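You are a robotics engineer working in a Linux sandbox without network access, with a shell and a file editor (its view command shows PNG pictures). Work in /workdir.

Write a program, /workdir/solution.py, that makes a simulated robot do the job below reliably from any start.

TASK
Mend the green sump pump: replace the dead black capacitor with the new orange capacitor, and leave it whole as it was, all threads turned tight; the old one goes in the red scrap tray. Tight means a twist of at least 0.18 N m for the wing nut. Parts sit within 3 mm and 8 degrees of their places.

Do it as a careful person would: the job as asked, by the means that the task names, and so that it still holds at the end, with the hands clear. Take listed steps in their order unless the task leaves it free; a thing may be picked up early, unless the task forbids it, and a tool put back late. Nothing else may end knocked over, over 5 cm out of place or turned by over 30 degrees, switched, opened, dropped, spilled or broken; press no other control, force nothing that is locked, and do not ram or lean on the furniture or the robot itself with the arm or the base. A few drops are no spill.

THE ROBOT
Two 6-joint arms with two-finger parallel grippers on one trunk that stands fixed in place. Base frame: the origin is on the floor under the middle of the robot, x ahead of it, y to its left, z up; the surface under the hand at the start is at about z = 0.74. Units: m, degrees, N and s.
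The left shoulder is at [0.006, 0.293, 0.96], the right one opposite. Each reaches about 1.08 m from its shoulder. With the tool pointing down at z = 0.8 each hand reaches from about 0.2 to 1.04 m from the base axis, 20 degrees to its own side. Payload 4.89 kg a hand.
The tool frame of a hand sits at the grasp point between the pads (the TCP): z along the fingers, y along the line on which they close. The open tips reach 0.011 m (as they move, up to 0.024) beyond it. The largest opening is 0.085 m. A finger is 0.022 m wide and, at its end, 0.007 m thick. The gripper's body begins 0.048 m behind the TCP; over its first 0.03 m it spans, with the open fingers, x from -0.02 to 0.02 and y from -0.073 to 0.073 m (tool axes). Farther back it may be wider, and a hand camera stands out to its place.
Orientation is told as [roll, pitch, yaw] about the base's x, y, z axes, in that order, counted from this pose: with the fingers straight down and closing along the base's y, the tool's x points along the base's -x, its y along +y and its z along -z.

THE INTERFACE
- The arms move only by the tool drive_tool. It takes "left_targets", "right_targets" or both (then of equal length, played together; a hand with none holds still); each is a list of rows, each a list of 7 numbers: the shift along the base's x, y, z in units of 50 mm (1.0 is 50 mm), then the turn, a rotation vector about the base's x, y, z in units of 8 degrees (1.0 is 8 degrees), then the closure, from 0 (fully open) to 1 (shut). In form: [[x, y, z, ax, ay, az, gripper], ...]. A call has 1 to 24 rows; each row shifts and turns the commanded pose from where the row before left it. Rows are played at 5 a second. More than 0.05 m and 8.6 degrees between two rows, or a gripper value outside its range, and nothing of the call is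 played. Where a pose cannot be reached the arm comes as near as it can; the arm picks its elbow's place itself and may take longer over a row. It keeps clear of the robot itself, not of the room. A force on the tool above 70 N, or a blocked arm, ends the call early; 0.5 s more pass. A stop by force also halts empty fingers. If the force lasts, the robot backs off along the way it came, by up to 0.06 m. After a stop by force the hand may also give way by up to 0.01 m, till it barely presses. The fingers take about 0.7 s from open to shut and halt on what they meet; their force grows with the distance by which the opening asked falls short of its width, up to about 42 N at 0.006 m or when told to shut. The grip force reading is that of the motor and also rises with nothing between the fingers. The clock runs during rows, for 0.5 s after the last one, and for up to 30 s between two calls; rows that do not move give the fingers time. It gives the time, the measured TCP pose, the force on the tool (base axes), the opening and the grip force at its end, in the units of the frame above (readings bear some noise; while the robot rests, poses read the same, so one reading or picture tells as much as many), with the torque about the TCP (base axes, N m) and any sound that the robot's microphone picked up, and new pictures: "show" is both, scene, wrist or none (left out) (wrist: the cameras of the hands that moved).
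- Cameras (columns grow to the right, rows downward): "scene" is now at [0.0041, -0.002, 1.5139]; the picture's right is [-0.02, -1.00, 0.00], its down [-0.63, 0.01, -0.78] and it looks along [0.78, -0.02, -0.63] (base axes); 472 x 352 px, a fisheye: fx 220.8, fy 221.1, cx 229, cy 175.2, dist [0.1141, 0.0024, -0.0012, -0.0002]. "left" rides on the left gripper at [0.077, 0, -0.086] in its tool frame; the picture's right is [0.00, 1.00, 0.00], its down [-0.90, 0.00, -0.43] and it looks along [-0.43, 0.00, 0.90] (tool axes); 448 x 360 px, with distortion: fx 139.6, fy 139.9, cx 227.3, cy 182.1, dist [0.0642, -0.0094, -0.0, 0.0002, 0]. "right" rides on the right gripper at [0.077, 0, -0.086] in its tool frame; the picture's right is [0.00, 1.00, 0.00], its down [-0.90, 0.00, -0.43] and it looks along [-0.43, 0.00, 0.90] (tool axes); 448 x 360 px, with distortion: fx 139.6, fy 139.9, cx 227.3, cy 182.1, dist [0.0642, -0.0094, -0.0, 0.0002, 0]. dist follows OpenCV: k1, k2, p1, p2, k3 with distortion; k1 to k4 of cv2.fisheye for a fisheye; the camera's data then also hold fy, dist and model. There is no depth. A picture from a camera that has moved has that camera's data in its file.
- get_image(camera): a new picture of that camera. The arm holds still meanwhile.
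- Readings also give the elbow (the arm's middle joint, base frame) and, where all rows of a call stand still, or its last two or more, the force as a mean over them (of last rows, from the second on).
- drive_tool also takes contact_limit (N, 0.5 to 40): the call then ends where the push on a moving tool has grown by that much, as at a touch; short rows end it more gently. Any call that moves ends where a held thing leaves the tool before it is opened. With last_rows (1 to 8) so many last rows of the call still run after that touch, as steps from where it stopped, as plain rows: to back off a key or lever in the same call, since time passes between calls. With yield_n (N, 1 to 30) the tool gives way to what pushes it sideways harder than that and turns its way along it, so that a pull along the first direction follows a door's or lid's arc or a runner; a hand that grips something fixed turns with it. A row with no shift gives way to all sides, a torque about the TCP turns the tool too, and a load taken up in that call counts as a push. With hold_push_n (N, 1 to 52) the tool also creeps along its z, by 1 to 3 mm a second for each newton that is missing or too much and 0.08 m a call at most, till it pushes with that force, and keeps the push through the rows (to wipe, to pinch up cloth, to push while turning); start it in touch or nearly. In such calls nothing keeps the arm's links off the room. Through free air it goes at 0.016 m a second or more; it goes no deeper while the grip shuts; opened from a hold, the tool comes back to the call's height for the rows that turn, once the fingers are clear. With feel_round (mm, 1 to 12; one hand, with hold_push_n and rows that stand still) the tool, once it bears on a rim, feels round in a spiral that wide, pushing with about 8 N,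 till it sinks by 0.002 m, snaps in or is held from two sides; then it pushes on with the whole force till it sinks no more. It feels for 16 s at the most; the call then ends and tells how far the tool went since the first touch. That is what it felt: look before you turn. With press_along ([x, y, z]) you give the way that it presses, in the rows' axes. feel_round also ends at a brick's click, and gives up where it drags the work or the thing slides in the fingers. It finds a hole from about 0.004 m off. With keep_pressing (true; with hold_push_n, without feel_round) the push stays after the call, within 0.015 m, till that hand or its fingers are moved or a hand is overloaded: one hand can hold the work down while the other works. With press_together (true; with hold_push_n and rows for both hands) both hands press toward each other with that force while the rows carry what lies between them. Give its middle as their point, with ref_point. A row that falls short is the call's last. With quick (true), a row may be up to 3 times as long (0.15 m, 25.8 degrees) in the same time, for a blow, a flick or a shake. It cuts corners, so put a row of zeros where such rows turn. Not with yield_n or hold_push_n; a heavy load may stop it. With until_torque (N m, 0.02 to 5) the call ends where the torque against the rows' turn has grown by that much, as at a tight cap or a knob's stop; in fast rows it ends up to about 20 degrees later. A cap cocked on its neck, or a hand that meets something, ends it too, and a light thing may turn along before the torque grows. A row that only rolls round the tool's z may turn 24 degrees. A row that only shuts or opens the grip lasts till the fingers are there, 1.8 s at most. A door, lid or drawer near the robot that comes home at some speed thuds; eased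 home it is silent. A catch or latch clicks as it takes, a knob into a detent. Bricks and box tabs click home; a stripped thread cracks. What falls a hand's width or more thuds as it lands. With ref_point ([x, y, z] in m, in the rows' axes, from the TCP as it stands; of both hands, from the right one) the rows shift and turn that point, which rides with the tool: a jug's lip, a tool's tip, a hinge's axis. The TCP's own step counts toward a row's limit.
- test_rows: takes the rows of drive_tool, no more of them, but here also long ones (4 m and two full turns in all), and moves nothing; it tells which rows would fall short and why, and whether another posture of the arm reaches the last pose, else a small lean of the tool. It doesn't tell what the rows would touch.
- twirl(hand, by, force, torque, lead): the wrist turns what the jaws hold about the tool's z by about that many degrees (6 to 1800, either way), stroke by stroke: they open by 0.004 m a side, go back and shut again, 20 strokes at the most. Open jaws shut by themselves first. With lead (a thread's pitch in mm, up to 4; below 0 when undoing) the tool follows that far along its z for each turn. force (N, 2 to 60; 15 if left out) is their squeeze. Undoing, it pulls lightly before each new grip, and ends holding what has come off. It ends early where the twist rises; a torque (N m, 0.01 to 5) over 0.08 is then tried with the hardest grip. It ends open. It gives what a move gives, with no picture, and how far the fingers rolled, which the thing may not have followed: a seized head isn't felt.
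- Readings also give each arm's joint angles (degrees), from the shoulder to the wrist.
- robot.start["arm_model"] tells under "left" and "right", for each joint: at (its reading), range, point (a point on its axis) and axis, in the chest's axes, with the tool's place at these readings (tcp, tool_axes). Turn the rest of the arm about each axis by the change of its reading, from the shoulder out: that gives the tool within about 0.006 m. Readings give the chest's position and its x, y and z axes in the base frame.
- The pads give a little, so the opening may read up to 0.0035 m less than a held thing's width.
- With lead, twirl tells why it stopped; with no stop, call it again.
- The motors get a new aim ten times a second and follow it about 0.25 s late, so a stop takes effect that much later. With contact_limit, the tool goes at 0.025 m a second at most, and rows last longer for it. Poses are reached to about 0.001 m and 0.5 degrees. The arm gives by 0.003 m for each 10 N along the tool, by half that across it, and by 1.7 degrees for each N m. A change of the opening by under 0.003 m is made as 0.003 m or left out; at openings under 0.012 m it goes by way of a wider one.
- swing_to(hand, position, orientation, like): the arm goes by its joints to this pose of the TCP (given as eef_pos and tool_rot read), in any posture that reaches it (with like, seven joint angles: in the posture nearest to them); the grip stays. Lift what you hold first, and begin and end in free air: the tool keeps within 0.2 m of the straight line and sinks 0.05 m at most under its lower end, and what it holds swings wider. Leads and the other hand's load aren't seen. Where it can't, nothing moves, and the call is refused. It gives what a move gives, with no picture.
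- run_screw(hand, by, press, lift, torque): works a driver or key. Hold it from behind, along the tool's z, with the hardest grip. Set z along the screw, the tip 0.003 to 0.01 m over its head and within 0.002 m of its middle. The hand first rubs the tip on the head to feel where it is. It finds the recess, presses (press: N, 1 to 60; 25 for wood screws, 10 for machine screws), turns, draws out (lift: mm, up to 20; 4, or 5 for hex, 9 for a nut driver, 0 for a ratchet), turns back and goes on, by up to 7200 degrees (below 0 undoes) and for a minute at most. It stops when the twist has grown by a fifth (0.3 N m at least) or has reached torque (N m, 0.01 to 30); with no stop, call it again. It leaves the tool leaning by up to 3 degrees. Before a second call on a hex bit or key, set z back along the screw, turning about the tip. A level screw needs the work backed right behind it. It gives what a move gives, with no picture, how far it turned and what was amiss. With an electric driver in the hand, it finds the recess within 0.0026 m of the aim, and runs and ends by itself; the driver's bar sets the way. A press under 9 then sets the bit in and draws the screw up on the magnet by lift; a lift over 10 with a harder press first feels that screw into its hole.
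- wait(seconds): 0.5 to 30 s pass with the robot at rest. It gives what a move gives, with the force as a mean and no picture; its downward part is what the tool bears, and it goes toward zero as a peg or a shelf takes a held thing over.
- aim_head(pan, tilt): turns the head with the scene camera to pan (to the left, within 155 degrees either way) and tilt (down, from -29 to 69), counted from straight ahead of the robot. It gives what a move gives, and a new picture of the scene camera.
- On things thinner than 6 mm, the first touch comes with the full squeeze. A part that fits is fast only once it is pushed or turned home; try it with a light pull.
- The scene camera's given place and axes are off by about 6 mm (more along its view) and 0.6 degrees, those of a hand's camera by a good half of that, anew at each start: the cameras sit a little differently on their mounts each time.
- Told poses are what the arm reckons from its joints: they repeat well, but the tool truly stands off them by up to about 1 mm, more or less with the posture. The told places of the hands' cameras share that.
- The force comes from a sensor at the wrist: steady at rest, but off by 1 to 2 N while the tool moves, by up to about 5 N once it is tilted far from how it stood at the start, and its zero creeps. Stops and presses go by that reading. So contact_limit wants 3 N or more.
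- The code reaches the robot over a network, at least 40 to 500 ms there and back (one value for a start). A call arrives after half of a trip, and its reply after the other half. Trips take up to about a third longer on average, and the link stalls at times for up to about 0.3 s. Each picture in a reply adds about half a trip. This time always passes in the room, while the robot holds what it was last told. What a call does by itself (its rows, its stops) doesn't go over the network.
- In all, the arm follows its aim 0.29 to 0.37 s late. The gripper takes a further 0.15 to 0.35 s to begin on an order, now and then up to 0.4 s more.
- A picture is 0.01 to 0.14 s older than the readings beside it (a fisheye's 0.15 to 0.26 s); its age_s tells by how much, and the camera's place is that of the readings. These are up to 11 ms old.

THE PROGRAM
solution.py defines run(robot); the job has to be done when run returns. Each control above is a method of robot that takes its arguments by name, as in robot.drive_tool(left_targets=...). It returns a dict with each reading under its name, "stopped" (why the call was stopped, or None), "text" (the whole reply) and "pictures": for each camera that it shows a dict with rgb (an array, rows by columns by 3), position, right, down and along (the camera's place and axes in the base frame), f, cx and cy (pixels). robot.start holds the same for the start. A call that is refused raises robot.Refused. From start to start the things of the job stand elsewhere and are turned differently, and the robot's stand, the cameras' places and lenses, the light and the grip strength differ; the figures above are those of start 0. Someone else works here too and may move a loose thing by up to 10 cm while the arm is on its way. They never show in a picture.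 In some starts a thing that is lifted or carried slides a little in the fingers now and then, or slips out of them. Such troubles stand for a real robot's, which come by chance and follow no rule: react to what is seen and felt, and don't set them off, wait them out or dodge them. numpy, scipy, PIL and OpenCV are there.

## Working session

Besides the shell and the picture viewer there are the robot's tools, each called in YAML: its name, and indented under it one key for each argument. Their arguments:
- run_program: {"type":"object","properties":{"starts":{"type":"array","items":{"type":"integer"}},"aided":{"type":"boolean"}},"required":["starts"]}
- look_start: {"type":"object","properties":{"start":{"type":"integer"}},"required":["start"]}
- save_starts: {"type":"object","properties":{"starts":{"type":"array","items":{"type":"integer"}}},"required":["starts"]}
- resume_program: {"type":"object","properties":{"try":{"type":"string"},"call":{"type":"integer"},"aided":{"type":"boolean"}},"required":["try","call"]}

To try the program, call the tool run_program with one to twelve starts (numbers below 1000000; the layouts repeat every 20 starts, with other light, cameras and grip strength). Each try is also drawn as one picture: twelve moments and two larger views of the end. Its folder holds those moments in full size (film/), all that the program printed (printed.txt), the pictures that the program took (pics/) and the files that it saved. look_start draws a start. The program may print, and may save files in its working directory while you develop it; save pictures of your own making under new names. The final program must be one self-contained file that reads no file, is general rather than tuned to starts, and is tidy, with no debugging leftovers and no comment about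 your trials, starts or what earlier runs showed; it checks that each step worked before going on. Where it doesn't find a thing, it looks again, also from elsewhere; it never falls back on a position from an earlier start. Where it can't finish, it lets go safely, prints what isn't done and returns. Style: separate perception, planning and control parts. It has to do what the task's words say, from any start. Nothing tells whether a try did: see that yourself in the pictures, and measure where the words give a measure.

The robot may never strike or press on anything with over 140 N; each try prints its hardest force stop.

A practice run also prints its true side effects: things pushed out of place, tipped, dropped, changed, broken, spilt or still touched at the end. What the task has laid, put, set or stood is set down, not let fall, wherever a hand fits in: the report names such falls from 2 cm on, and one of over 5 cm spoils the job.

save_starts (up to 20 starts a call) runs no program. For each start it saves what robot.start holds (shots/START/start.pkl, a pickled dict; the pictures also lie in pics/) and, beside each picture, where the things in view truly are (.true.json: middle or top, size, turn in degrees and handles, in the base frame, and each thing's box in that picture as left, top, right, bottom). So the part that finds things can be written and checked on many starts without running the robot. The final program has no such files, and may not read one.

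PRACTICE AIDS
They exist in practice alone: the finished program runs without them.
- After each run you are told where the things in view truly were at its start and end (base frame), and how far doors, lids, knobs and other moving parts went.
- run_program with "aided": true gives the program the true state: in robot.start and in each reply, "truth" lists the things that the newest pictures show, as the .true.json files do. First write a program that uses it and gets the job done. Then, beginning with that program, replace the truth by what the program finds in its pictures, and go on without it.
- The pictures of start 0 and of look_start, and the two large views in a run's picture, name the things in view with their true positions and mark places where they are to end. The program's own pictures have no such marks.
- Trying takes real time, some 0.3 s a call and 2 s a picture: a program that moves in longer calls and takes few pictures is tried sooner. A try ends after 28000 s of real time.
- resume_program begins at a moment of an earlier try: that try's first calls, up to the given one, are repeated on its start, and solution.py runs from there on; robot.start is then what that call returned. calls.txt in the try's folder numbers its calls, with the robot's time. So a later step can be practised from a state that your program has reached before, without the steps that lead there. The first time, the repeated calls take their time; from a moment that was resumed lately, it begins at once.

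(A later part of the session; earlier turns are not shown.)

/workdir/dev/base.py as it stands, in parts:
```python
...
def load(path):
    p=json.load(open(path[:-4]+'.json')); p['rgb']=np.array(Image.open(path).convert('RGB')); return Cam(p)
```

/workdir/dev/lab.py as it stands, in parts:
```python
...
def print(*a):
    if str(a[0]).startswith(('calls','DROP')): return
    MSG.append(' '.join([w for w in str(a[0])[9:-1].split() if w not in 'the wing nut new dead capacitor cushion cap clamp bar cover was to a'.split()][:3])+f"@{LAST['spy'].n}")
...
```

View /workdir/runs/074_start262/film.png

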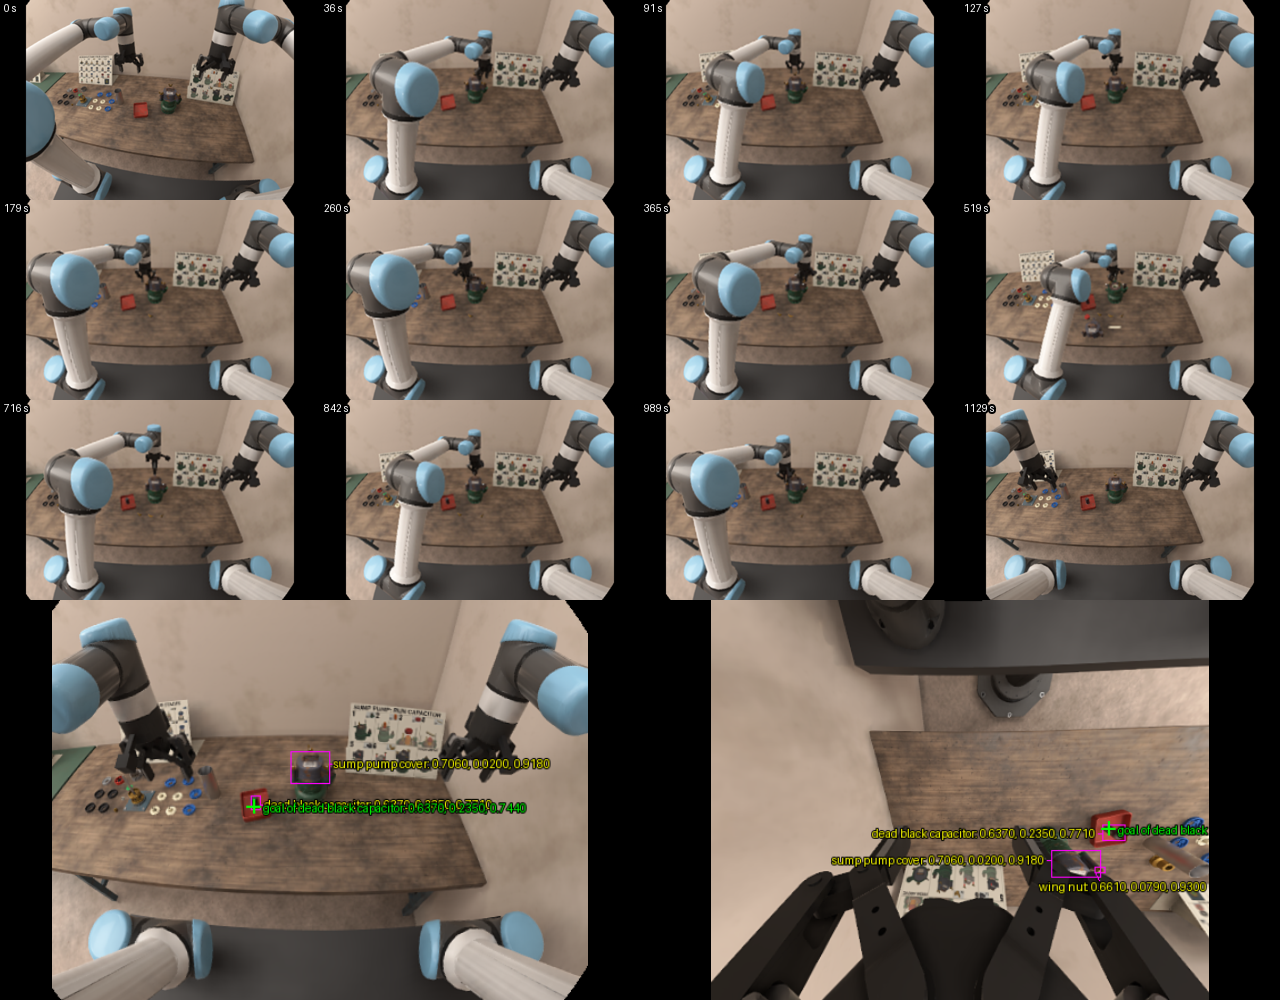

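View /workdir/tmp/end074.png

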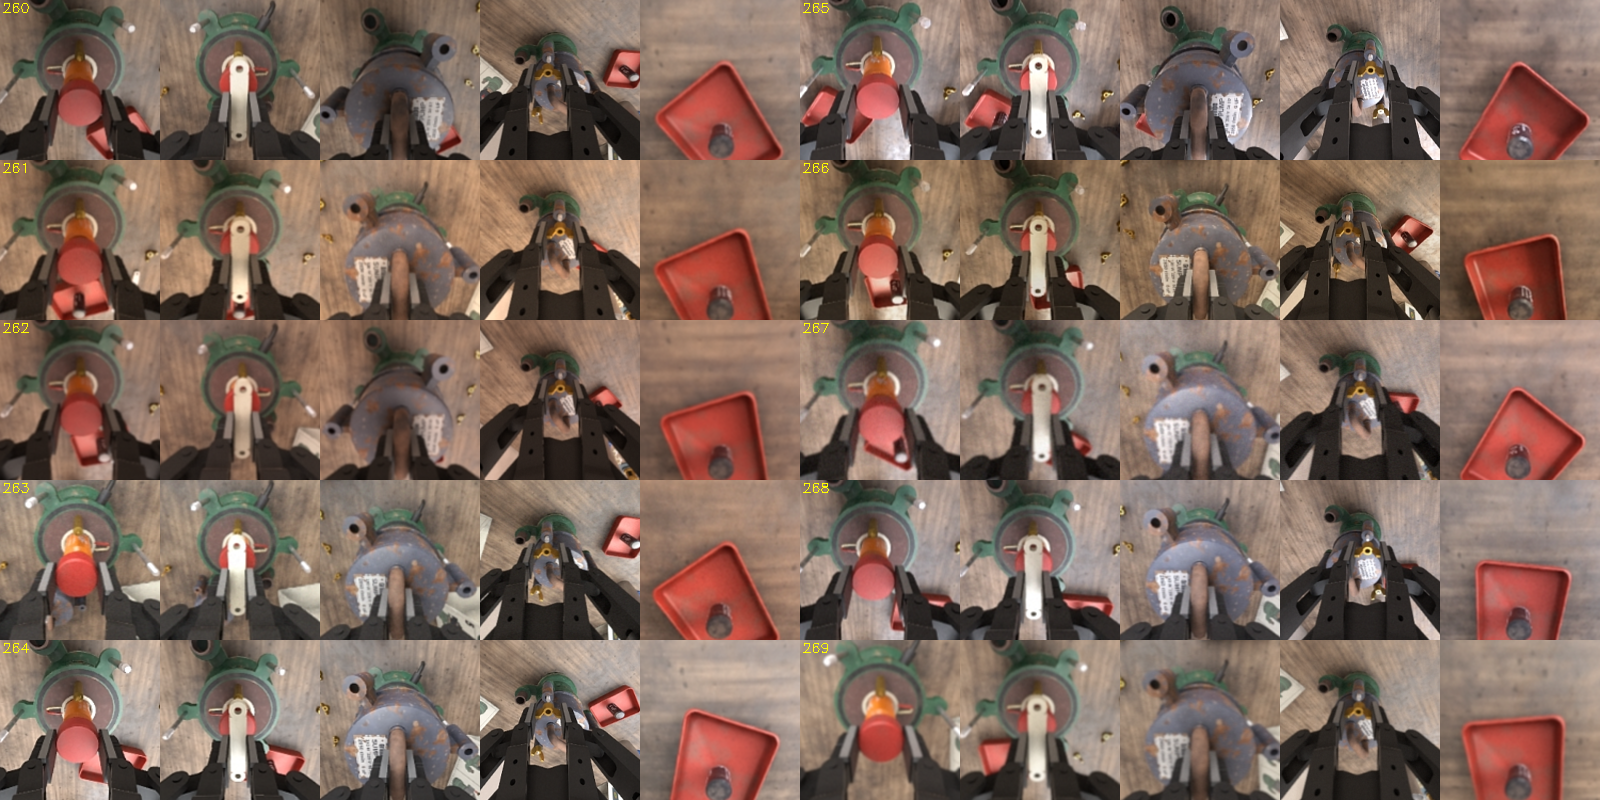

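run_program:
  starts: [270,271,272,273,274,275,276,277,278,279]

```text
start 270: the program ran to its end; ended at 1032 s after 363 calls; force stops 0; side effects: none; picture: runs/075_start270/film.png
truly, at the start (base frame, m): new orange capacitor middle [0.832, -0.022, 0.767], turned 156.0 degrees; sump pump cover middle [0.657, -0.03, 0.918], turned -90.0 degrees; wing nut middle [0.713, -0.03, 0.93], turned -90.0 degrees; wing nut middle [0.611, 0.029, 0.93], turned -90.0 degrees; wing nut middle [0.611, -0.089, 0.93], turned -90.0 degrees; red scrap tray top [0.686, 0.174, 0.744], turned -66.0 degrees; casing tube middle [0.655, 0.38, 0.809], turned -90.0 degrees
truly, at the end (base frame, m): sump pump cover middle [0.656, -0.031, 0.918], turned -90.0 degrees; wing nut middle [0.611, 0.029, 0.93], turned 20.0 degrees; wing nut middle [0.611, -0.089, 0.93], turned -92.0 degrees; dead black capacitor middle [0.685, 0.174, 0.771], turned -45.0 degrees; red scrap tray top [0.686, 0.174, 0.744], turned -66.0 degrees
Wing nut 1 is tight at 0.43 N m.
Wing nut 2 is tight at 0.41 N m.
Wing nut 3 is tight at 0.46 N m.
The pump is mended.

start 271: the program ran to its end; ended at 1243 s after 445 calls; force stops 0; side effects: none; picture: runs/075_start271/film.png
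truly, at the start (base frame, m): new orange capacitor middle [0.739, -0.133, 0.767], turned -141.0 degrees; sump pump cover middle [0.657, 0.02, 0.918], turned -90.0 degrees; wing nut middle [0.713, 0.02, 0.93], turned -90.0 degrees; wing nut middle [0.611, 0.079, 0.93], turned -90.0 degrees; wing nut middle [0.611, -0.039, 0.93], turned -90.0 degrees; red scrap tray top [0.733, 0.256, 0.744], turned -119.0 degrees; casing tube middle [0.655, 0.43, 0.809], turned -90.0 degrees
truly, at the end (base frame, m): sump pump cover middle [0.657, 0.019, 0.918], turned -90.0 degrees; wing nut middle [0.611, 0.079, 0.93], turned 10.0 degrees; wing nut middle [0.611, -0.039, 0.93], turned -70.0 degrees; dead black capacitor middle [0.734, 0.256, 0.759], turned -55.0 degrees; red scrap tray top [0.733, 0.256, 0.744], turned -119.0 degrees
Trouble: the dead capacitor left the fingers.
Trouble: the cushion cap did not go home.
Wing nut 1 is tight at 0.56 N m.
Wing nut 2 is tight at 0.43 N m.
Wing nut 3 is tight at 0.42 N m.
The pump is mended.

start 272: the program ran to its end; ended at 1014 s after 362 calls; force stops 0; side effects: none; picture: runs/075_start272/film.png
truly, at the start (base frame, m): new orange capacitor middle [0.864, -0.07, 0.767], turned 19.0 degrees; sump pump cover middle [0.707, -0.08, 0.918], turned -90.0 degrees; wing nut middle [0.661, -0.021, 0.93], turned -90.0 degrees; wing nut middle [0.661, -0.139, 0.93], turned -90.0 degrees; red scrap tray top [0.61, 0.089, 0.744], turned -89.0 degrees
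truly, at the end (base frame, m): sump pump cover middle [0.708, -0.081, 0.918], turned -90.0 degrees; dead black capacitor middle [0.61, 0.089, 0.771], turned -90.0 degrees; red scrap tray top [0.61, 0.089, 0.744], turned -89.0 degrees
Wing nut 1 is tight at 0.35 N m.
Wing nut 2 is tight at 0.39 N m.
Wing nut 3 is tight at 0.31 N m.
The pump is mended.

start 273: the program ran to its end; ended at 939 s after 354 calls; force stops 0; side effects: none; picture: runs/075_start273/film.png
truly, at the start (base frame, m): new orange capacitor middle [0.828, -0.053, 0.767], turned 32.0 degrees; sump pump cover middle [0.707, -0.13, 0.918], turned -90.0 degrees; wing nut middle [0.763, -0.13, 0.93], turned -90.0 degrees; wing nut middle [0.661, -0.071, 0.93], turned -90.0 degrees; wing nut middle [0.661, -0.189, 0.93], turned -90.0 degrees; red scrap tray top [0.593, 0.101, 0.744], turned -110.0 degrees
truly, at the end (base frame, m): sump pump cover middle [0.706, -0.13, 0.918], turned -90.0 degrees; dead black capacitor middle [0.593, 0.103, 0.771], turned -90.0 degrees; red scrap tray top [0.593, 0.101, 0.744], turned -110.0 degrees
Wing nut 1 is tight at 0.35 N m.
Wing nut 2 is tight at 0.33 N m.
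Wing nut 3 is tight at 0.38 N m.
The pump is mended.

start 274: the program ran to its end; ended at 1053 s after 401 calls; force stops 0; side effects: none; picture: runs/075_start274/film.png
truly, at the start (base frame, m): new orange capacitor middle [0.651, -0.226, 0.767], turned 28.0 degrees; sump pump cover middle [0.757, -0.03, 0.918], turned -90.0 degrees; wing nut middle [0.813, -0.03, 0.93], turned -90.0 degrees; wing nut middle [0.711, 0.029, 0.93], turned -90.0 degrees; wing nut middle [0.711, -0.089, 0.93], turned -90.0 degrees; red scrap tray top [0.618, 0.179, 0.744], turned -80.0 degrees; red scrap tray middle [0.618, 0.179, 0.755], turned -80.0 degrees; casing tube middle [0.755, 0.38, 0.809], turned -90.0 degrees
truly, at the end (base frame, m): sump pump cover middle [0.757, -0.03, 0.918], turned -90.0 degrees; dead black capacitor middle [0.618, 0.18, 0.771], turned -90.0 degrees; red scrap tray top [0.618, 0.179, 0.744], turned -80.0 degrees
Wing nut 1 is tight at 0.43 N m.
Wing nut 2 is tight at 0.40 N m.
Trouble: the wing nut left the fingers.
Wing nut 3 is tight at 0.40 N m.
The pump is mended.

start 275: the program ran to its end; ended at 1088 s after 389 calls; force stops 0; side effects: none; picture: runs/075_start275/film.png
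truly, at the start (base frame, m): new orange capacitor middle [0.594, -0.104, 0.767], turned -101.0 degrees; sump pump cover middle [0.707, 0.02, 0.918], turned -90.0 degrees; wing nut middle [0.661, 0.079, 0.93], turned -90.0 degrees; wing nut middle [0.661, -0.039, 0.93], turned -90.0 degrees; red scrap tray top [0.575, 0.202, 0.744], turned -96.0 degrees; red scrap tray middle [0.575, 0.202, 0.755], turned -96.0 degrees; casing tube middle [0.705, 0.43, 0.809], turned -90.0 degrees
truly, at the end (base frame, m): sump pump cover middle [0.707, 0.02, 0.918], turned -90.0 degrees; wing nut middle [0.661, 0.079, 0.93], turned 13.0 degrees; dead black capacitor middle [0.575, 0.202, 0.771], turned -90.0 degrees; red scrap tray top [0.575, 0.202, 0.744], turned -96.0 degrees
Trouble: the cushion cap left the fingers.
Wing nut 1 is tight at 0.35 N m.
Wing nut 2 is tight at 0.50 N m.
Wing nut 3 is tight at 0.37 N m.
The pump is mended.

start 276: the program ran to its end; ended at 1082 s after 382 calls; force stops 0; side effects: none; picture: runs/075_start276/film.png
truly, at the start (base frame, m): new orange capacitor middle [0.648, -0.127, 0.767], turned 95.0 degrees; sump pump cover middle [0.757, 0.02, 0.918], turned -90.0 degrees; wing nut middle [0.711, 0.079, 0.93], turned -90.0 degrees; wing nut middle [0.711, -0.039, 0.93], turned -90.0 degrees; red scrap tray top [0.652, 0.214, 0.744], turned -83.0 degrees; red scrap tray middle [0.652, 0.214, 0.755], turned -83.0 degrees
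truly, at the end (base frame, m): sump pump cover middle [0.757, 0.02, 0.918], turned -90.0 degrees; dead black capacitor middle [0.653, 0.214, 0.771], turned -90.0 degrees; red scrap tray top [0.652, 0.214, 0.744], turned -83.0 degrees
Wing nut 1 is tight at 0.63 N m.
Wing nut 2 is tight at 0.30 N m.
Wing nut 3 is tight at 0.39 N m.
The pump is mended.

start 277: the program ran to its end; ended at 976 s after 359 calls; force stops 0; side effects: none; picture: runs/075_start277/film.png
truly, at the start (base frame, m): new orange capacitor middle [0.799, 0.149, 0.767], turned -161.0 degrees; sump pump cover middle [0.757, 0.02, 0.918], turned -90.0 degrees; wing nut middle [0.813, 0.02, 0.93], turned -90.0 degrees; wing nut middle [0.711, -0.039, 0.93], turned -90.0 degrees; red scrap tray top [0.747, 0.266, 0.744], turned -120.0 degrees
truly, at the end (base frame, m): sump pump cover middle [0.757, 0.019, 0.918], turned -90.0 degrees; dead black capacitor middle [0.747, 0.266, 0.771], turned -135.0 degrees; red scrap tray top [0.747, 0.266, 0.744], turned -120.0 degrees
Wing nut 1 is tight at 0.33 N m.
Wing nut 2 is tight at 0.33 N m.
Wing nut 3 is tight at 0.37 N m.
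The pump is mended.

start 278: the program ran to its end; ended at 1080 s after 398 calls; force stops 0; side effects: none; picture: runs/075_start278/film.png
truly, at the start (base frame, m): new orange capacitor middle [0.63, -0.112, 0.767], turned 58.0 degrees; sump pump cover middle [0.757, -0.03, 0.918], turned -90.0 degrees; wing nut middle [0.813, -0.03, 0.93], turned -90.0 degrees; wing nut middle [0.711, 0.029, 0.93], turned -90.0 degrees; red scrap tray top [0.8, 0.154, 0.744], turned -66.0 degrees
truly, at the end (base frame, m): sump pump cover middle [0.757, -0.03, 0.918], turned -89.0 degrees; dead black capacitor middle [0.802, 0.154, 0.771], turned -150.0 degrees; red scrap tray top [0.8, 0.154, 0.744], turned -66.0 degrees
Wing nut 1 is tight at 0.41 N m.
Trouble: the wing nut left the fingers.
Wing nut 2 is tight at 0.46 N m.
Wing nut 3 is tight at 0.38 N m.
The pump is mended.

start 279: the program ran to its end; ended at 1101 s after 393 calls; force stops 0; side effects: none; picture: runs/075_start279/film.png
truly, at the start (base frame, m): new orange capacitor middle [0.492, -0.009, 0.767], turned 99.0 degrees; sump pump cover middle [0.607, -0.08, 0.918], turned -90.0 degrees; wing nut middle [0.663, -0.08, 0.93], turned -90.0 degrees; wing nut middle [0.561, -0.021, 0.93], turned -90.0 degrees; wing nut middle [0.561, -0.139, 0.93], turned -90.0 degrees; red scrap tray top [0.517, 0.131, 0.744], turned -87.0 degrees; leaflet middle [0.803, -0.38, 0.873], turned -92.0 degrees; green sump pump middle [0.603, -0.092, 0.836], turned -90.0 degrees; red scrap tray middle [0.517, 0.131, 0.755], turned -87.0 degrees; casing tube middle [0.605, 0.33, 0.809], turned -90.0 degrees
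truly, at the end (base frame, m): sump pump cover middle [0.607, -0.081, 0.918], turned -90.0 degrees; wing nut middle [0.561, -0.021, 0.93], turned 2.0 degrees; wing nut middle [0.561, -0.139, 0.93], turned -80.0 degrees; dead black capacitor middle [0.516, 0.132, 0.771], turned -90.0 degrees; red scrap tray top [0.517, 0.131, 0.744], turned -87.0 degrees; casing tube middle [0.605, 0.33, 0.809], turned -90.0 degrees
Trouble: the cover left the fingers.
Wing nut 1 is tight at 0.36 N m.
Wing nut 2 is tight at 0.38 N m.
Wing nut 3 is tight at 0.41 N m.
The pump is mended.
```

```bash
cd /workdir; python3 dev/endcheck.py tmp/end075.png '075*'; ls runs/075_start271/pics | grep png | tr '\n' ' '
```

```text
000_left.png 000_right.png 000_scene.png 004_scene.png 008_left.png 011_left.png 013_left.png 016_left.png 018_left.png 021_left.png 023_left.png 026_left.png 075_left.png 077_left.png 119_left.png 121_left.png 153_left.png 165_left.png 176_left.png 188_left.png 203_left.png 206_left.png 208_left.png 210_left.png 212_left.png 214_left.png 225_left.png 228_left.png 230_left.png 237_left.png 243_left.png 245_left.png 250_left.png 255_left.png 269_left.png 272_left.png 276_left.png 280_left.png 306_left.png 308_left.png 310_left.png 314_left.png 318_left.png 330_left.png 332_left.png 336_left.png 340_left.png 355_left.png 357_left.png 362_left.png 366_left.png 377_left.png 379_left.png 383_left.png 388_left.png 420_left.png 422_left.png 426_left.png 429_left.png 458_left.png 460_left.png 464_left.png 467_left.png 496_left.png 497_left.png 
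```

View /workdir/tmp/end075.png

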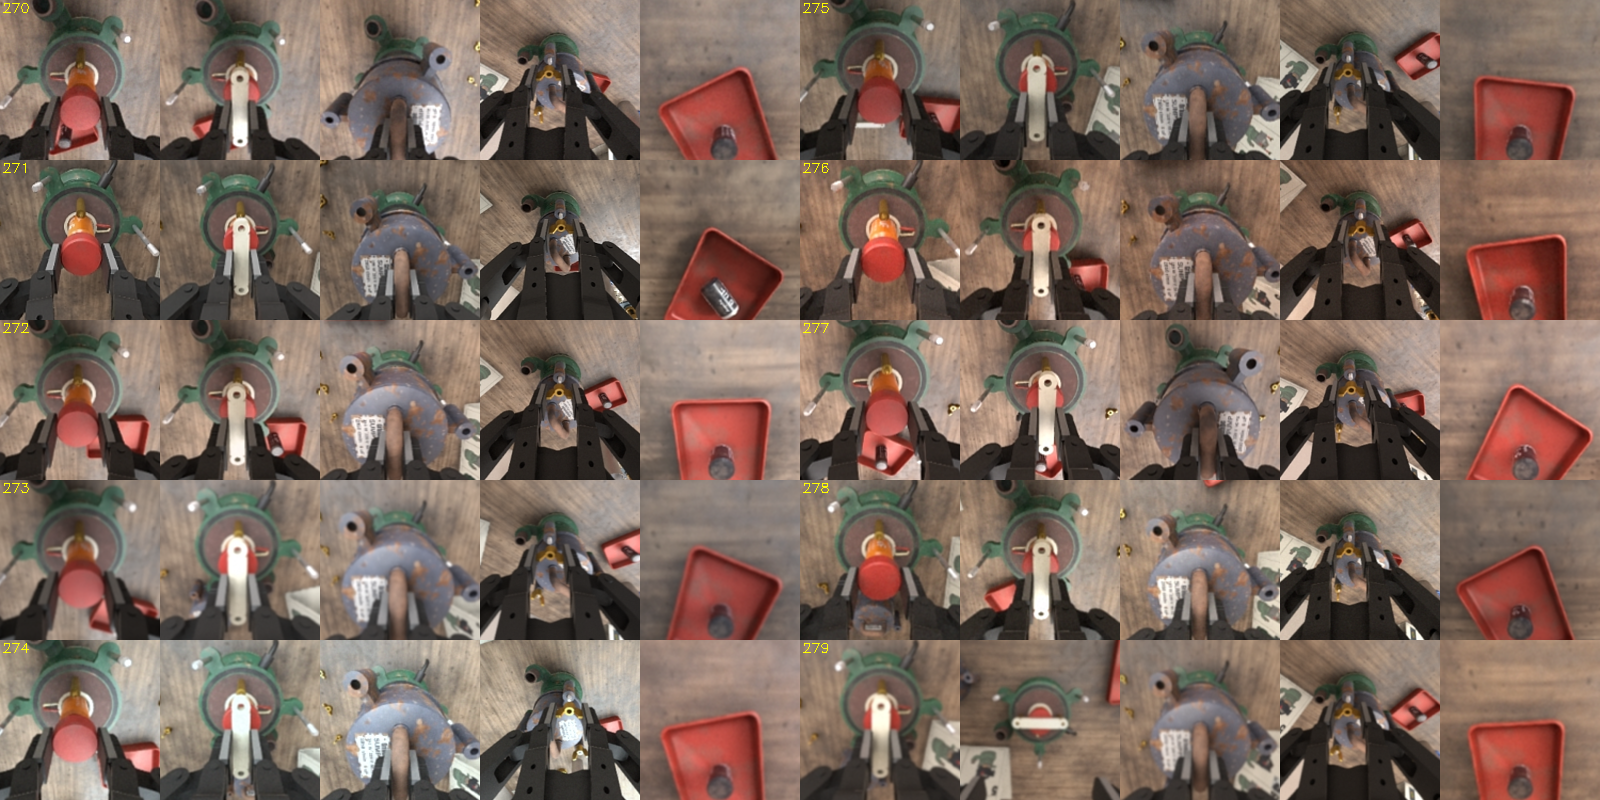

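```bash
cd /workdir; python3 - <<'EOF'
import cv2,numpy as np
ns=[203,206,208,214,225,228,230,237,243,245,250,255,269,276,280,306,308,314,318,330]
t=[]
for n in ns:
    im=cv2.imread(f'runs/075_start271/pics/{n}_left.png')[20:300,64:384].copy(); cv2.putText(im,str(n),(3,16),0,0.6,(0,255,255),2); t.append(im)
cv2.imwrite('tmp/f271.png',np.vstack([np.hstack(t[i:i+5]) for i in range(0,20,5)]))
EOF
```

```text
(no output)
```

View /workdir/tmp/f271.png

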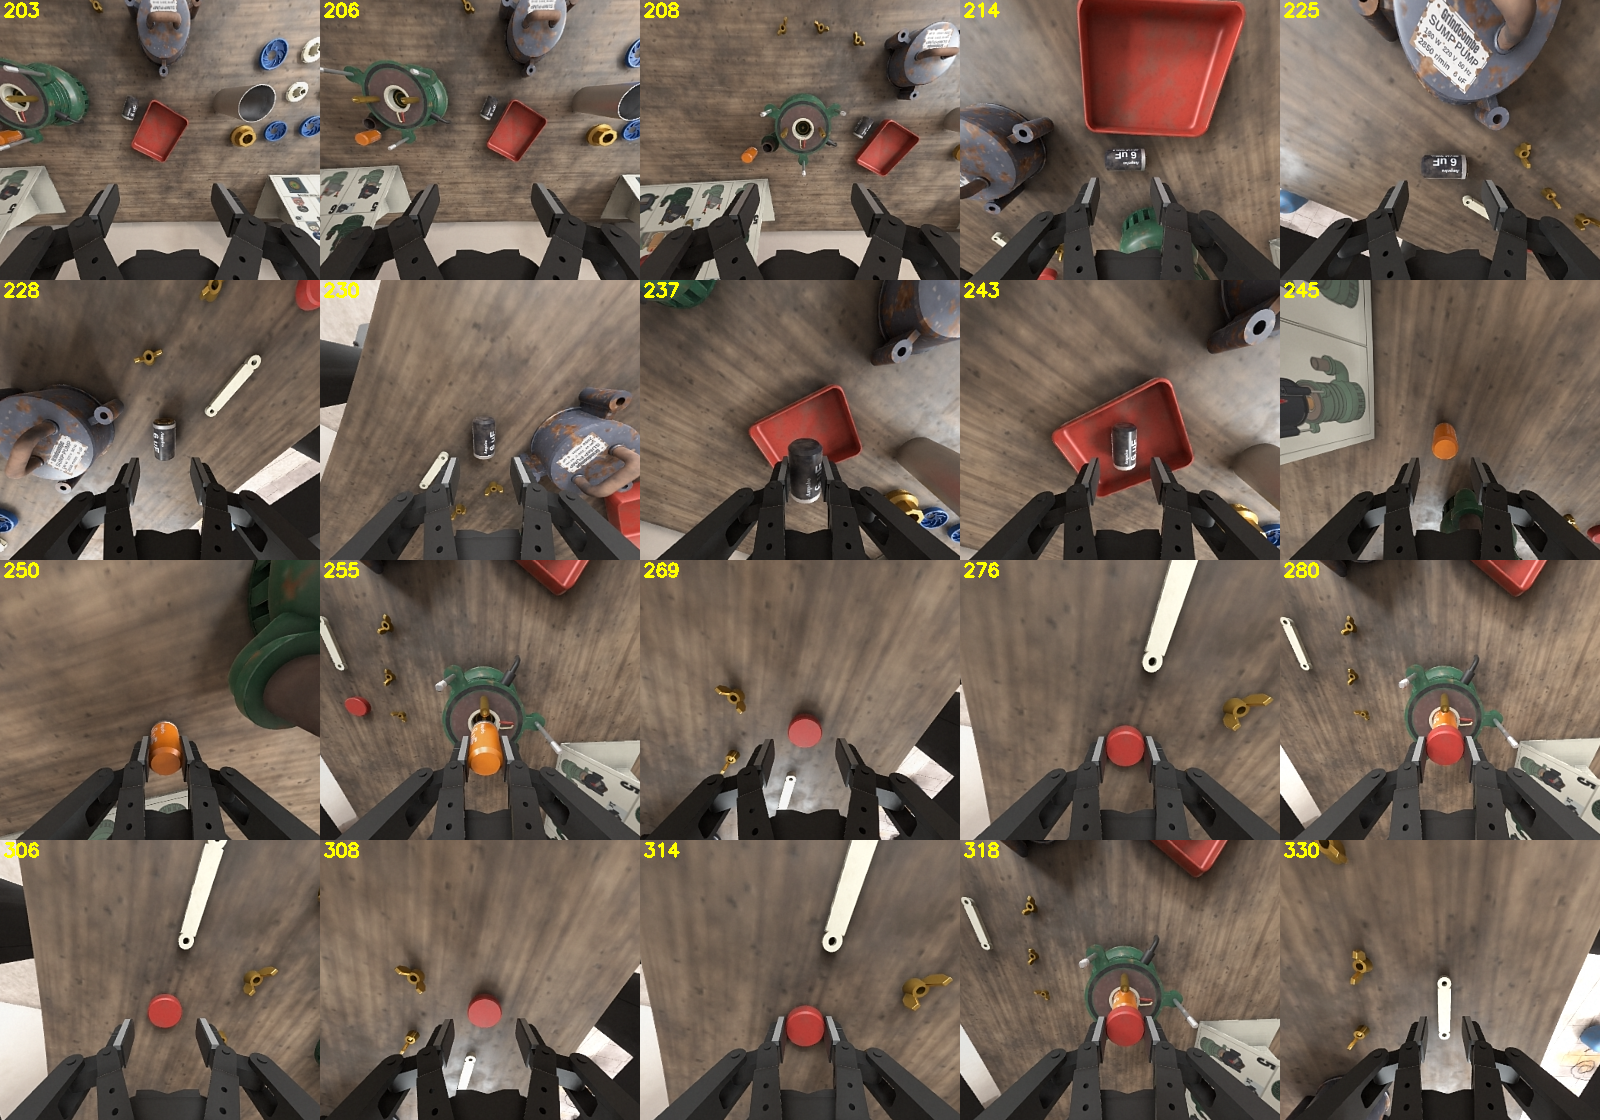

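```bash
cd /workdir; python3 - <<'EOF'
import pickle,numpy as np
L=pickle.load(open('runs/069_start239/log.pkl','rb'))
last=None
for e in L:
    c=[t for t in e.get('truth',[]) if 'orange' in t['name'] and 'centre' in t]
    if c: last=(np.round(np.array(c[0]['centre'])*1000).astype(int).tolist(),round(c[0]['tilt']))
    if e['n']<165: continue
    tags=e['tags']
    thud=[l for l in e['text'].splitlines() if 'heard' in l]
    if ('set_down' in tags and ('lower' in tags or 'release' in tags) and 'rise' not in tags) or thud or (e['stopped'] and 'left the tool' in e['stopped']):
        h='left' if 'left_targets' in e['kw'] else 'right'
        print(e['n'],'/'.join(t for t in tags if t not in('play','persist'))[-34:],np.round(np.array(e[h+'_eef_pos'])*1000).astype(int).tolist(),np.round(e[h+'_tool_rot']).astype(int).tolist(),round(e[h+'_width']*1000),last if c else '',(e['stopped'] or '')[:30],[t[:50] for t in thud])
EOF
```

```text
170 lab [528, -103, 1016] [0, 0, -15] 0 ([336, -187, 763], 90) stopped in row 1: the held thi []
190 tep/pick/fetch/park/set_down/lower [334, -70, 761] [0, 0, 87] 58 ([334, -69, 755], 90) stopped in row 19 (right hand) []
191 p/pick/fetch/park/set_down/release [334, -70, 761] [0, 0, 87] 74 ([334, -69, 755], 90)  []
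206 tep/pick/fetch/park/set_down/lower [331, -56, 786] [0, 55, 104] 29 ([335, -71, 768], 0) stopped in row 13 (right hand) []
207 p/pick/fetch/park/set_down/release [331, -56, 786] [0, 55, 104] 50 ([335, -71, 767], 0)  []
220 lab [518, -82, 1016] [0, 0, 90] 0 ([280, -87, 755], 90) stopped in row 1: the held thi []
281 tep/pick/fetch/park/set_down/lower [327, -71, 768] [0, 0, 7] 30 ([337, -70, 755], 90) stopped in row 14 (right hand) []
282 p/pick/fetch/park/set_down/release [327, -71, 768] [0, 0, 7] 50 ([336, -67, 755], 90)  []
297 tep/pick/fetch/park/set_down/lower [332, -58, 787] [0, 55, 104] 30 ([335, -71, 768], 0) stopped in row 13 (right hand) []
298 p/pick/fetch/park/set_down/release [332, -58, 787] [0, 55, 104] 50 ([335, -71, 767], 0)  []
311 lab [556, -31, 1017] [0, 0, 90] 0 ([302, -179, 755], 90) stopped in row 1: the held thi []
359 tep/pick/fetch/park/set_down/lower [326, -71, 768] [0, 0, 9] 30 ([336, -70, 755], 90) stopped in row 14 (right hand) []
360 p/pick/fetch/park/set_down/release [326, -71, 768] [0, 0, 9] 50 ([336, -70, 755], 90)  []
375 tep/pick/fetch/park/set_down/lower [331, -58, 786] [0, 55, 104] 30 ([335, -71, 768], 0) stopped in row 13 (right hand) []
376 p/pick/fetch/park/set_down/release [331, -58, 786] [0, 55, 104] 50 ([335, -71, 767], 0)  []
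389 lab [540, -131, 1016] [0, 0, 90] 0 ([324, -128, 755], 90) stopped in row 1: the held thi []
410 tep/pick/fetch/park/set_down/lower [334, -71, 769] [0, 0, -57] 29 ([333, -70, 755], 90) stopped in row 14 (right hand) []
411 p/pick/fetch/park/set_down/release [334, -71, 769] [0, 0, -57] 50 ([333, -70, 755], 90)  []
425 tep/pick/fetch/park/set_down/lower [327, -60, 786] [0, 55, 124] 30 ([334, -71, 768], 0) stopped in row 14 (right hand) []
426 p/pick/fetch/park/set_down/release [327, -60, 786] [0, 55, 124] 50 ([334, -71, 767], 0)  []
439 lab [555, -18, 1017] [0, 0, 90] 0 ([507, -78, 755], 90) stopped in row 1: the held thi []
461 tep/pick/fetch/park/set_down/lower [329, -70, 768] [0, -20, -2] 60 ([335, -71, 755], 90) stopped in row 16 (right hand) []
462 p/pick/fetch/park/set_down/release [329, -70, 768] [0, -20, -2] 75 ([350, -68, 755], 90)  []
476 tep/pick/fetch/park/set_down/lower [331, -59, 786] [0, 55, 104] 30 ([334, -70, 768], 0) stopped in row 13 (right hand) []
477 p/pick/fetch/park/set_down/release [331, -59, 786] [0, 55, 104] 50 ([334, -70, 767], 0)  []
491 free_hand/put_aside/set_down/lower [334, -71, 790] [0, 0, 90] 30 ([334, -71, 768], 0) stopped in row 14 (right hand) []
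492 ee_hand/put_aside/set_down/release [334, -71, 790] [0, 0, 90] 50 ([334, -71, 767], 0)  []
```

run_program:
  starts: [280,281,282,283,284,285,286,287,288,289]

```text
start 280: the program ran to its end; ended at 1060 s after 363 calls; force stops 0; side effects: none; picture: runs/076_start280/film.png
truly, at the start (base frame, m): new orange capacitor middle [0.747, -0.329, 0.767], turned -178.0 degrees; sump pump cover middle [0.857, -0.13, 0.918], turned -90.0 degrees; wing nut middle [0.913, -0.13, 0.93], turned -90.0 degrees; wing nut middle [0.811, -0.189, 0.93], turned -90.0 degrees; red scrap tray top [0.743, 0.103, 0.744], turned -55.0 degrees
truly, at the end (base frame, m): sump pump cover middle [0.857, -0.131, 0.918], turned -90.0 degrees; dead black capacitor middle [0.743, 0.103, 0.771], turned -75.0 degrees; red scrap tray top [0.743, 0.103, 0.744], turned -55.0 degrees
Wing nut 1 is tight at 0.42 N m.
Wing nut 2 is tight at 0.63 N m.
Wing nut 3 is tight at 0.39 N m.
The pump is mended.

start 281: the program ran to its end; ended at 963 s after 365 calls; force stops 0; side effects: none; picture: runs/076_start281/film.png
truly, at the start (base frame, m): new orange capacitor middle [0.725, -0.151, 0.767], turned 35.0 degrees; sump pump cover middle [0.807, 0.02, 0.918], turned -90.0 degrees; wing nut middle [0.761, 0.079, 0.93], turned -90.0 degrees; wing nut middle [0.761, -0.039, 0.93], turned -90.0 degrees; red scrap tray top [0.796, 0.273, 0.744], turned -68.0 degrees
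truly, at the end (base frame, m): sump pump cover middle [0.806, 0.019, 0.918], turned -90.0 degrees; dead black capacitor middle [0.796, 0.272, 0.771], turned -45.0 degrees; red scrap tray top [0.796, 0.273, 0.744], turned -68.0 degrees
Wing nut 1 is tight at 0.40 N m.
Wing nut 2 is tight at 0.44 N m.
Wing nut 3 is tight at 0.38 N m.
The pump is mended.

start 282: the program ran to its end; ended at 1048 s after 379 calls; force stops 0; side effects: none; picture: runs/076_start282/film.png
truly, at the start (base frame, m): new orange capacitor middle [0.813, 0.031, 0.767], turned 0.0 degrees; sump pump cover middle [0.707, 0.02, 0.918], turned -90.0 degrees; wing nut middle [0.763, 0.02, 0.93], turned -90.0 degrees; wing nut middle [0.661, 0.079, 0.93], turned -90.0 degrees; wing nut middle [0.661, -0.039, 0.93], turned -90.0 degrees; red scrap tray top [0.637, 0.235, 0.744], turned -74.0 degrees
truly, at the end (base frame, m): sump pump cover middle [0.707, 0.02, 0.918], turned -90.0 degrees; wing nut middle [0.661, 0.079, 0.93], turned 24.0 degrees; dead black capacitor middle [0.638, 0.237, 0.771], turned -90.0 degrees; red scrap tray top [0.637, 0.235, 0.744], turned -74.0 degrees
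Wing nut 1 is tight at 0.37 N m.
Wing nut 2 is tight at 0.32 N m.
Wing nut 3 is tight at 0.33 N m.
The pump is mended.

start 283: the program ran to its end; ended at 968 s after 364 calls; force stops 0; side effects: none; picture: runs/076_start283/film.png
truly, at the start (base frame, m): new orange capacitor middle [0.782, 0.01, 0.767], turned 137.0 degrees; sump pump cover middle [0.657, -0.08, 0.918], turned -90.0 degrees; wing nut middle [0.713, -0.08, 0.93], turned -90.0 degrees; wing nut middle [0.611, -0.021, 0.93], turned -90.0 degrees; wing nut middle [0.611, -0.139, 0.93], turned -90.0 degrees; red scrap tray top [0.513, 0.118, 0.744], turned -59.0 degrees
truly, at the end (base frame, m): sump pump cover middle [0.657, -0.079, 0.918], turned -90.0 degrees; wing nut middle [0.611, -0.021, 0.93], turned 15.0 degrees; dead black capacitor middle [0.513, 0.118, 0.771], turned -75.0 degrees; red scrap tray top [0.513, 0.118, 0.744], turned -59.0 degrees
Wing nut 1 is tight at 0.63 N m.
Wing nut 2 is tight at 0.45 N m.
Wing nut 3 is tight at 0.34 N m.
The pump is mended.

start 284: the program ran to its end; ended at 979 s after 356 calls; force stops 0; side effects: none; picture: runs/076_start284/film.png
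truly, at the start (base frame, m): new orange capacitor middle [0.647, -0.112, 0.767], turned -179.0 degrees; sump pump cover middle [0.757, -0.03, 0.918], turned -90.0 degrees; wing nut middle [0.711, 0.029, 0.93], turned -90.0 degrees; wing nut middle [0.711, -0.089, 0.93], turned -90.0 degrees; red scrap tray top [0.664, 0.167, 0.744], turned -106.0 degrees
truly, at the end (base frame, m): sump pump cover middle [0.757, -0.031, 0.918], turned -90.0 degrees; dead black capacitor middle [0.664, 0.165, 0.771], turned -90.0 degrees; red scrap tray top [0.664, 0.167, 0.744], turned -106.0 degrees
Wing nut 1 is tight at 0.55 N m.
Wing nut 2 is tight at 0.41 N m.
Wing nut 3 is tight at 0.45 N m.
The pump is mended.

start 285: the program ran to its end; ended at 967 s after 380 calls; force stops 0; side effects: none; picture: runs/076_start285/film.png
truly, at the start (base frame, m): new orange capacitor middle [0.728, -0.149, 0.767], turned 16.0 degrees; sump pump cover middle [0.607, 0.02, 0.918], turned -90.0 degrees; wing nut middle [0.663, 0.02, 0.93], turned -90.0 degrees; wing nut middle [0.561, 0.079, 0.93], turned -90.0 degrees; wing nut middle [0.561, -0.039, 0.93], turned -90.0 degrees; red scrap tray top [0.689, 0.204, 0.744], turned -125.0 degrees
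truly, at the end (base frame, m): sump pump cover middle [0.608, 0.02, 0.918], turned -90.0 degrees; wing nut middle [0.663, 0.02, 0.93], turned 32.0 degrees; wing nut middle [0.561, 0.079, 0.93], turned 20.0 degrees; wing nut middle [0.561, -0.039, 0.93], turned -35.0 degrees; dead black capacitor middle [0.689, 0.204, 0.771], turned -150.0 degrees; red scrap tray top [0.689, 0.204, 0.744], turned -125.0 degrees
Wing nut 1 is tight at 0.52 N m.
Wing nut 2 is tight at 0.43 N m.
Wing nut 3 is tight at 0.32 N m.
The pump is mended.

start 286: the program ran to its end; ended at 1134 s after 371 calls; force stops 0; side effects: none; picture: runs/076_start286/film.png
truly, at the start (base frame, m): new orange capacitor middle [0.809, 0.051, 0.767], turned -111.0 degrees; sump pump cover middle [0.657, 0.02, 0.918], turned -90.0 degrees; wing nut middle [0.713, 0.02, 0.93], turned -90.0 degrees; wing nut middle [0.611, 0.079, 0.93], turned -90.0 degrees; wing nut middle [0.611, -0.039, 0.93], turned -90.0 degrees; red scrap tray top [0.598, 0.235, 0.744], turned -77.0 degrees
truly, at the end (base frame, m): sump pump cover middle [0.657, 0.02, 0.918], turned -90.0 degrees; wing nut middle [0.611, 0.079, 0.93], turned 13.0 degrees; wing nut middle [0.611, -0.039, 0.93], turned -81.0 degrees; dead black capacitor middle [0.598, 0.236, 0.771], turned -60.0 degrees; red scrap tray top [0.598, 0.235, 0.744], turned -77.0 degrees
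Trouble: the wing nut left the fingers.
Wing nut 1 is tight at 0.31 N m.
Wing nut 2 is tight at 0.41 N m.
Wing nut 3 is tight at 0.35 N m.
The pump is mended.

start 287: the program ran to its end; ended at 1040 s after 385 calls; force stops 0; side effects: none; picture: runs/076_start287/film.png
truly, at the start (base frame, m): new orange capacitor middle [0.884, -0.227, 0.767], turned 110.0 degrees; sump pump cover middle [0.807, -0.08, 0.918], turned -90.0 degrees; wing nut middle [0.863, -0.08, 0.93], turned -90.0 degrees; wing nut middle [0.761, -0.021, 0.93], turned -90.0 degrees; wing nut middle [0.761, -0.139, 0.93], turned -90.0 degrees; red scrap tray top [0.752, 0.126, 0.744], turned -125.0 degrees
truly, at the end (base frame, m): sump pump cover middle [0.806, -0.08, 0.918], turned -90.0 degrees; dead black capacitor middle [0.752, 0.125, 0.771], turned -150.0 degrees; red scrap tray top [0.752, 0.126, 0.744], turned -125.0 degrees
Wing nut 1 is tight at 0.41 N m.
Wing nut 2 is tight at 0.31 N m.
Wing nut 3 is tight at 0.31 N m.
The pump is mended.

start 288: the program ran to its end; ended at 991 s after 358 calls; force stops 0; side effects: none; picture: runs/076_start288/film.png
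truly, at the start (base frame, m): new orange capacitor middle [0.618, -0.145, 0.767], turned 6.0 degrees; sump pump cover middle [0.757, -0.03, 0.918], turned -90.0 degrees; wing nut middle [0.813, -0.03, 0.93], turned -90.0 degrees; wing nut middle [0.711, 0.029, 0.93], turned -90.0 degrees; red scrap tray top [0.627, 0.201, 0.744], turned -95.0 degrees
truly, at the end (base frame, m): sump pump cover middle [0.757, -0.03, 0.918], turned -90.0 degrees; dead black capacitor middle [0.627, 0.2, 0.771], turned -90.0 degrees; red scrap tray top [0.627, 0.201, 0.744], turned -95.0 degrees
Wing nut 1 is tight at 0.32 N m.
Wing nut 2 is tight at 0.31 N m.
Wing nut 3 is tight at 0.33 N m.
The pump is mended.

start 289: the program ran to its end; ended at 987 s after 372 calls; force stops 0; side effects: none; picture: runs/076_start289/film.png
truly, at the start (base frame, m): new orange capacitor middle [0.595, -0.087, 0.767], turned 150.0 degrees; sump pump cover middle [0.757, 0.02, 0.918], turned -90.0 degrees; wing nut middle [0.813, 0.02, 0.93], turned -90.0 degrees; wing nut middle [0.711, 0.079, 0.93], turned -90.0 degrees; wing nut middle [0.711, -0.039, 0.93], turned -90.0 degrees; red scrap tray top [0.808, 0.201, 0.744], turned -85.0 degrees; casing tube middle [0.755, 0.43, 0.809], turned -90.0 degrees
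truly, at the end (base frame, m): sump pump cover middle [0.757, 0.02, 0.918], turned -90.0 degrees; dead black capacitor middle [0.808, 0.201, 0.771], turned -60.0 degrees; red scrap tray top [0.808, 0.201, 0.744], turned -85.0 degrees
Wing nut 1 is tight at 0.42 N m.
Wing nut 2 is tight at 0.32 N m.
Wing nut 3 is tight at 0.70 N m.
The pump is mended.
```

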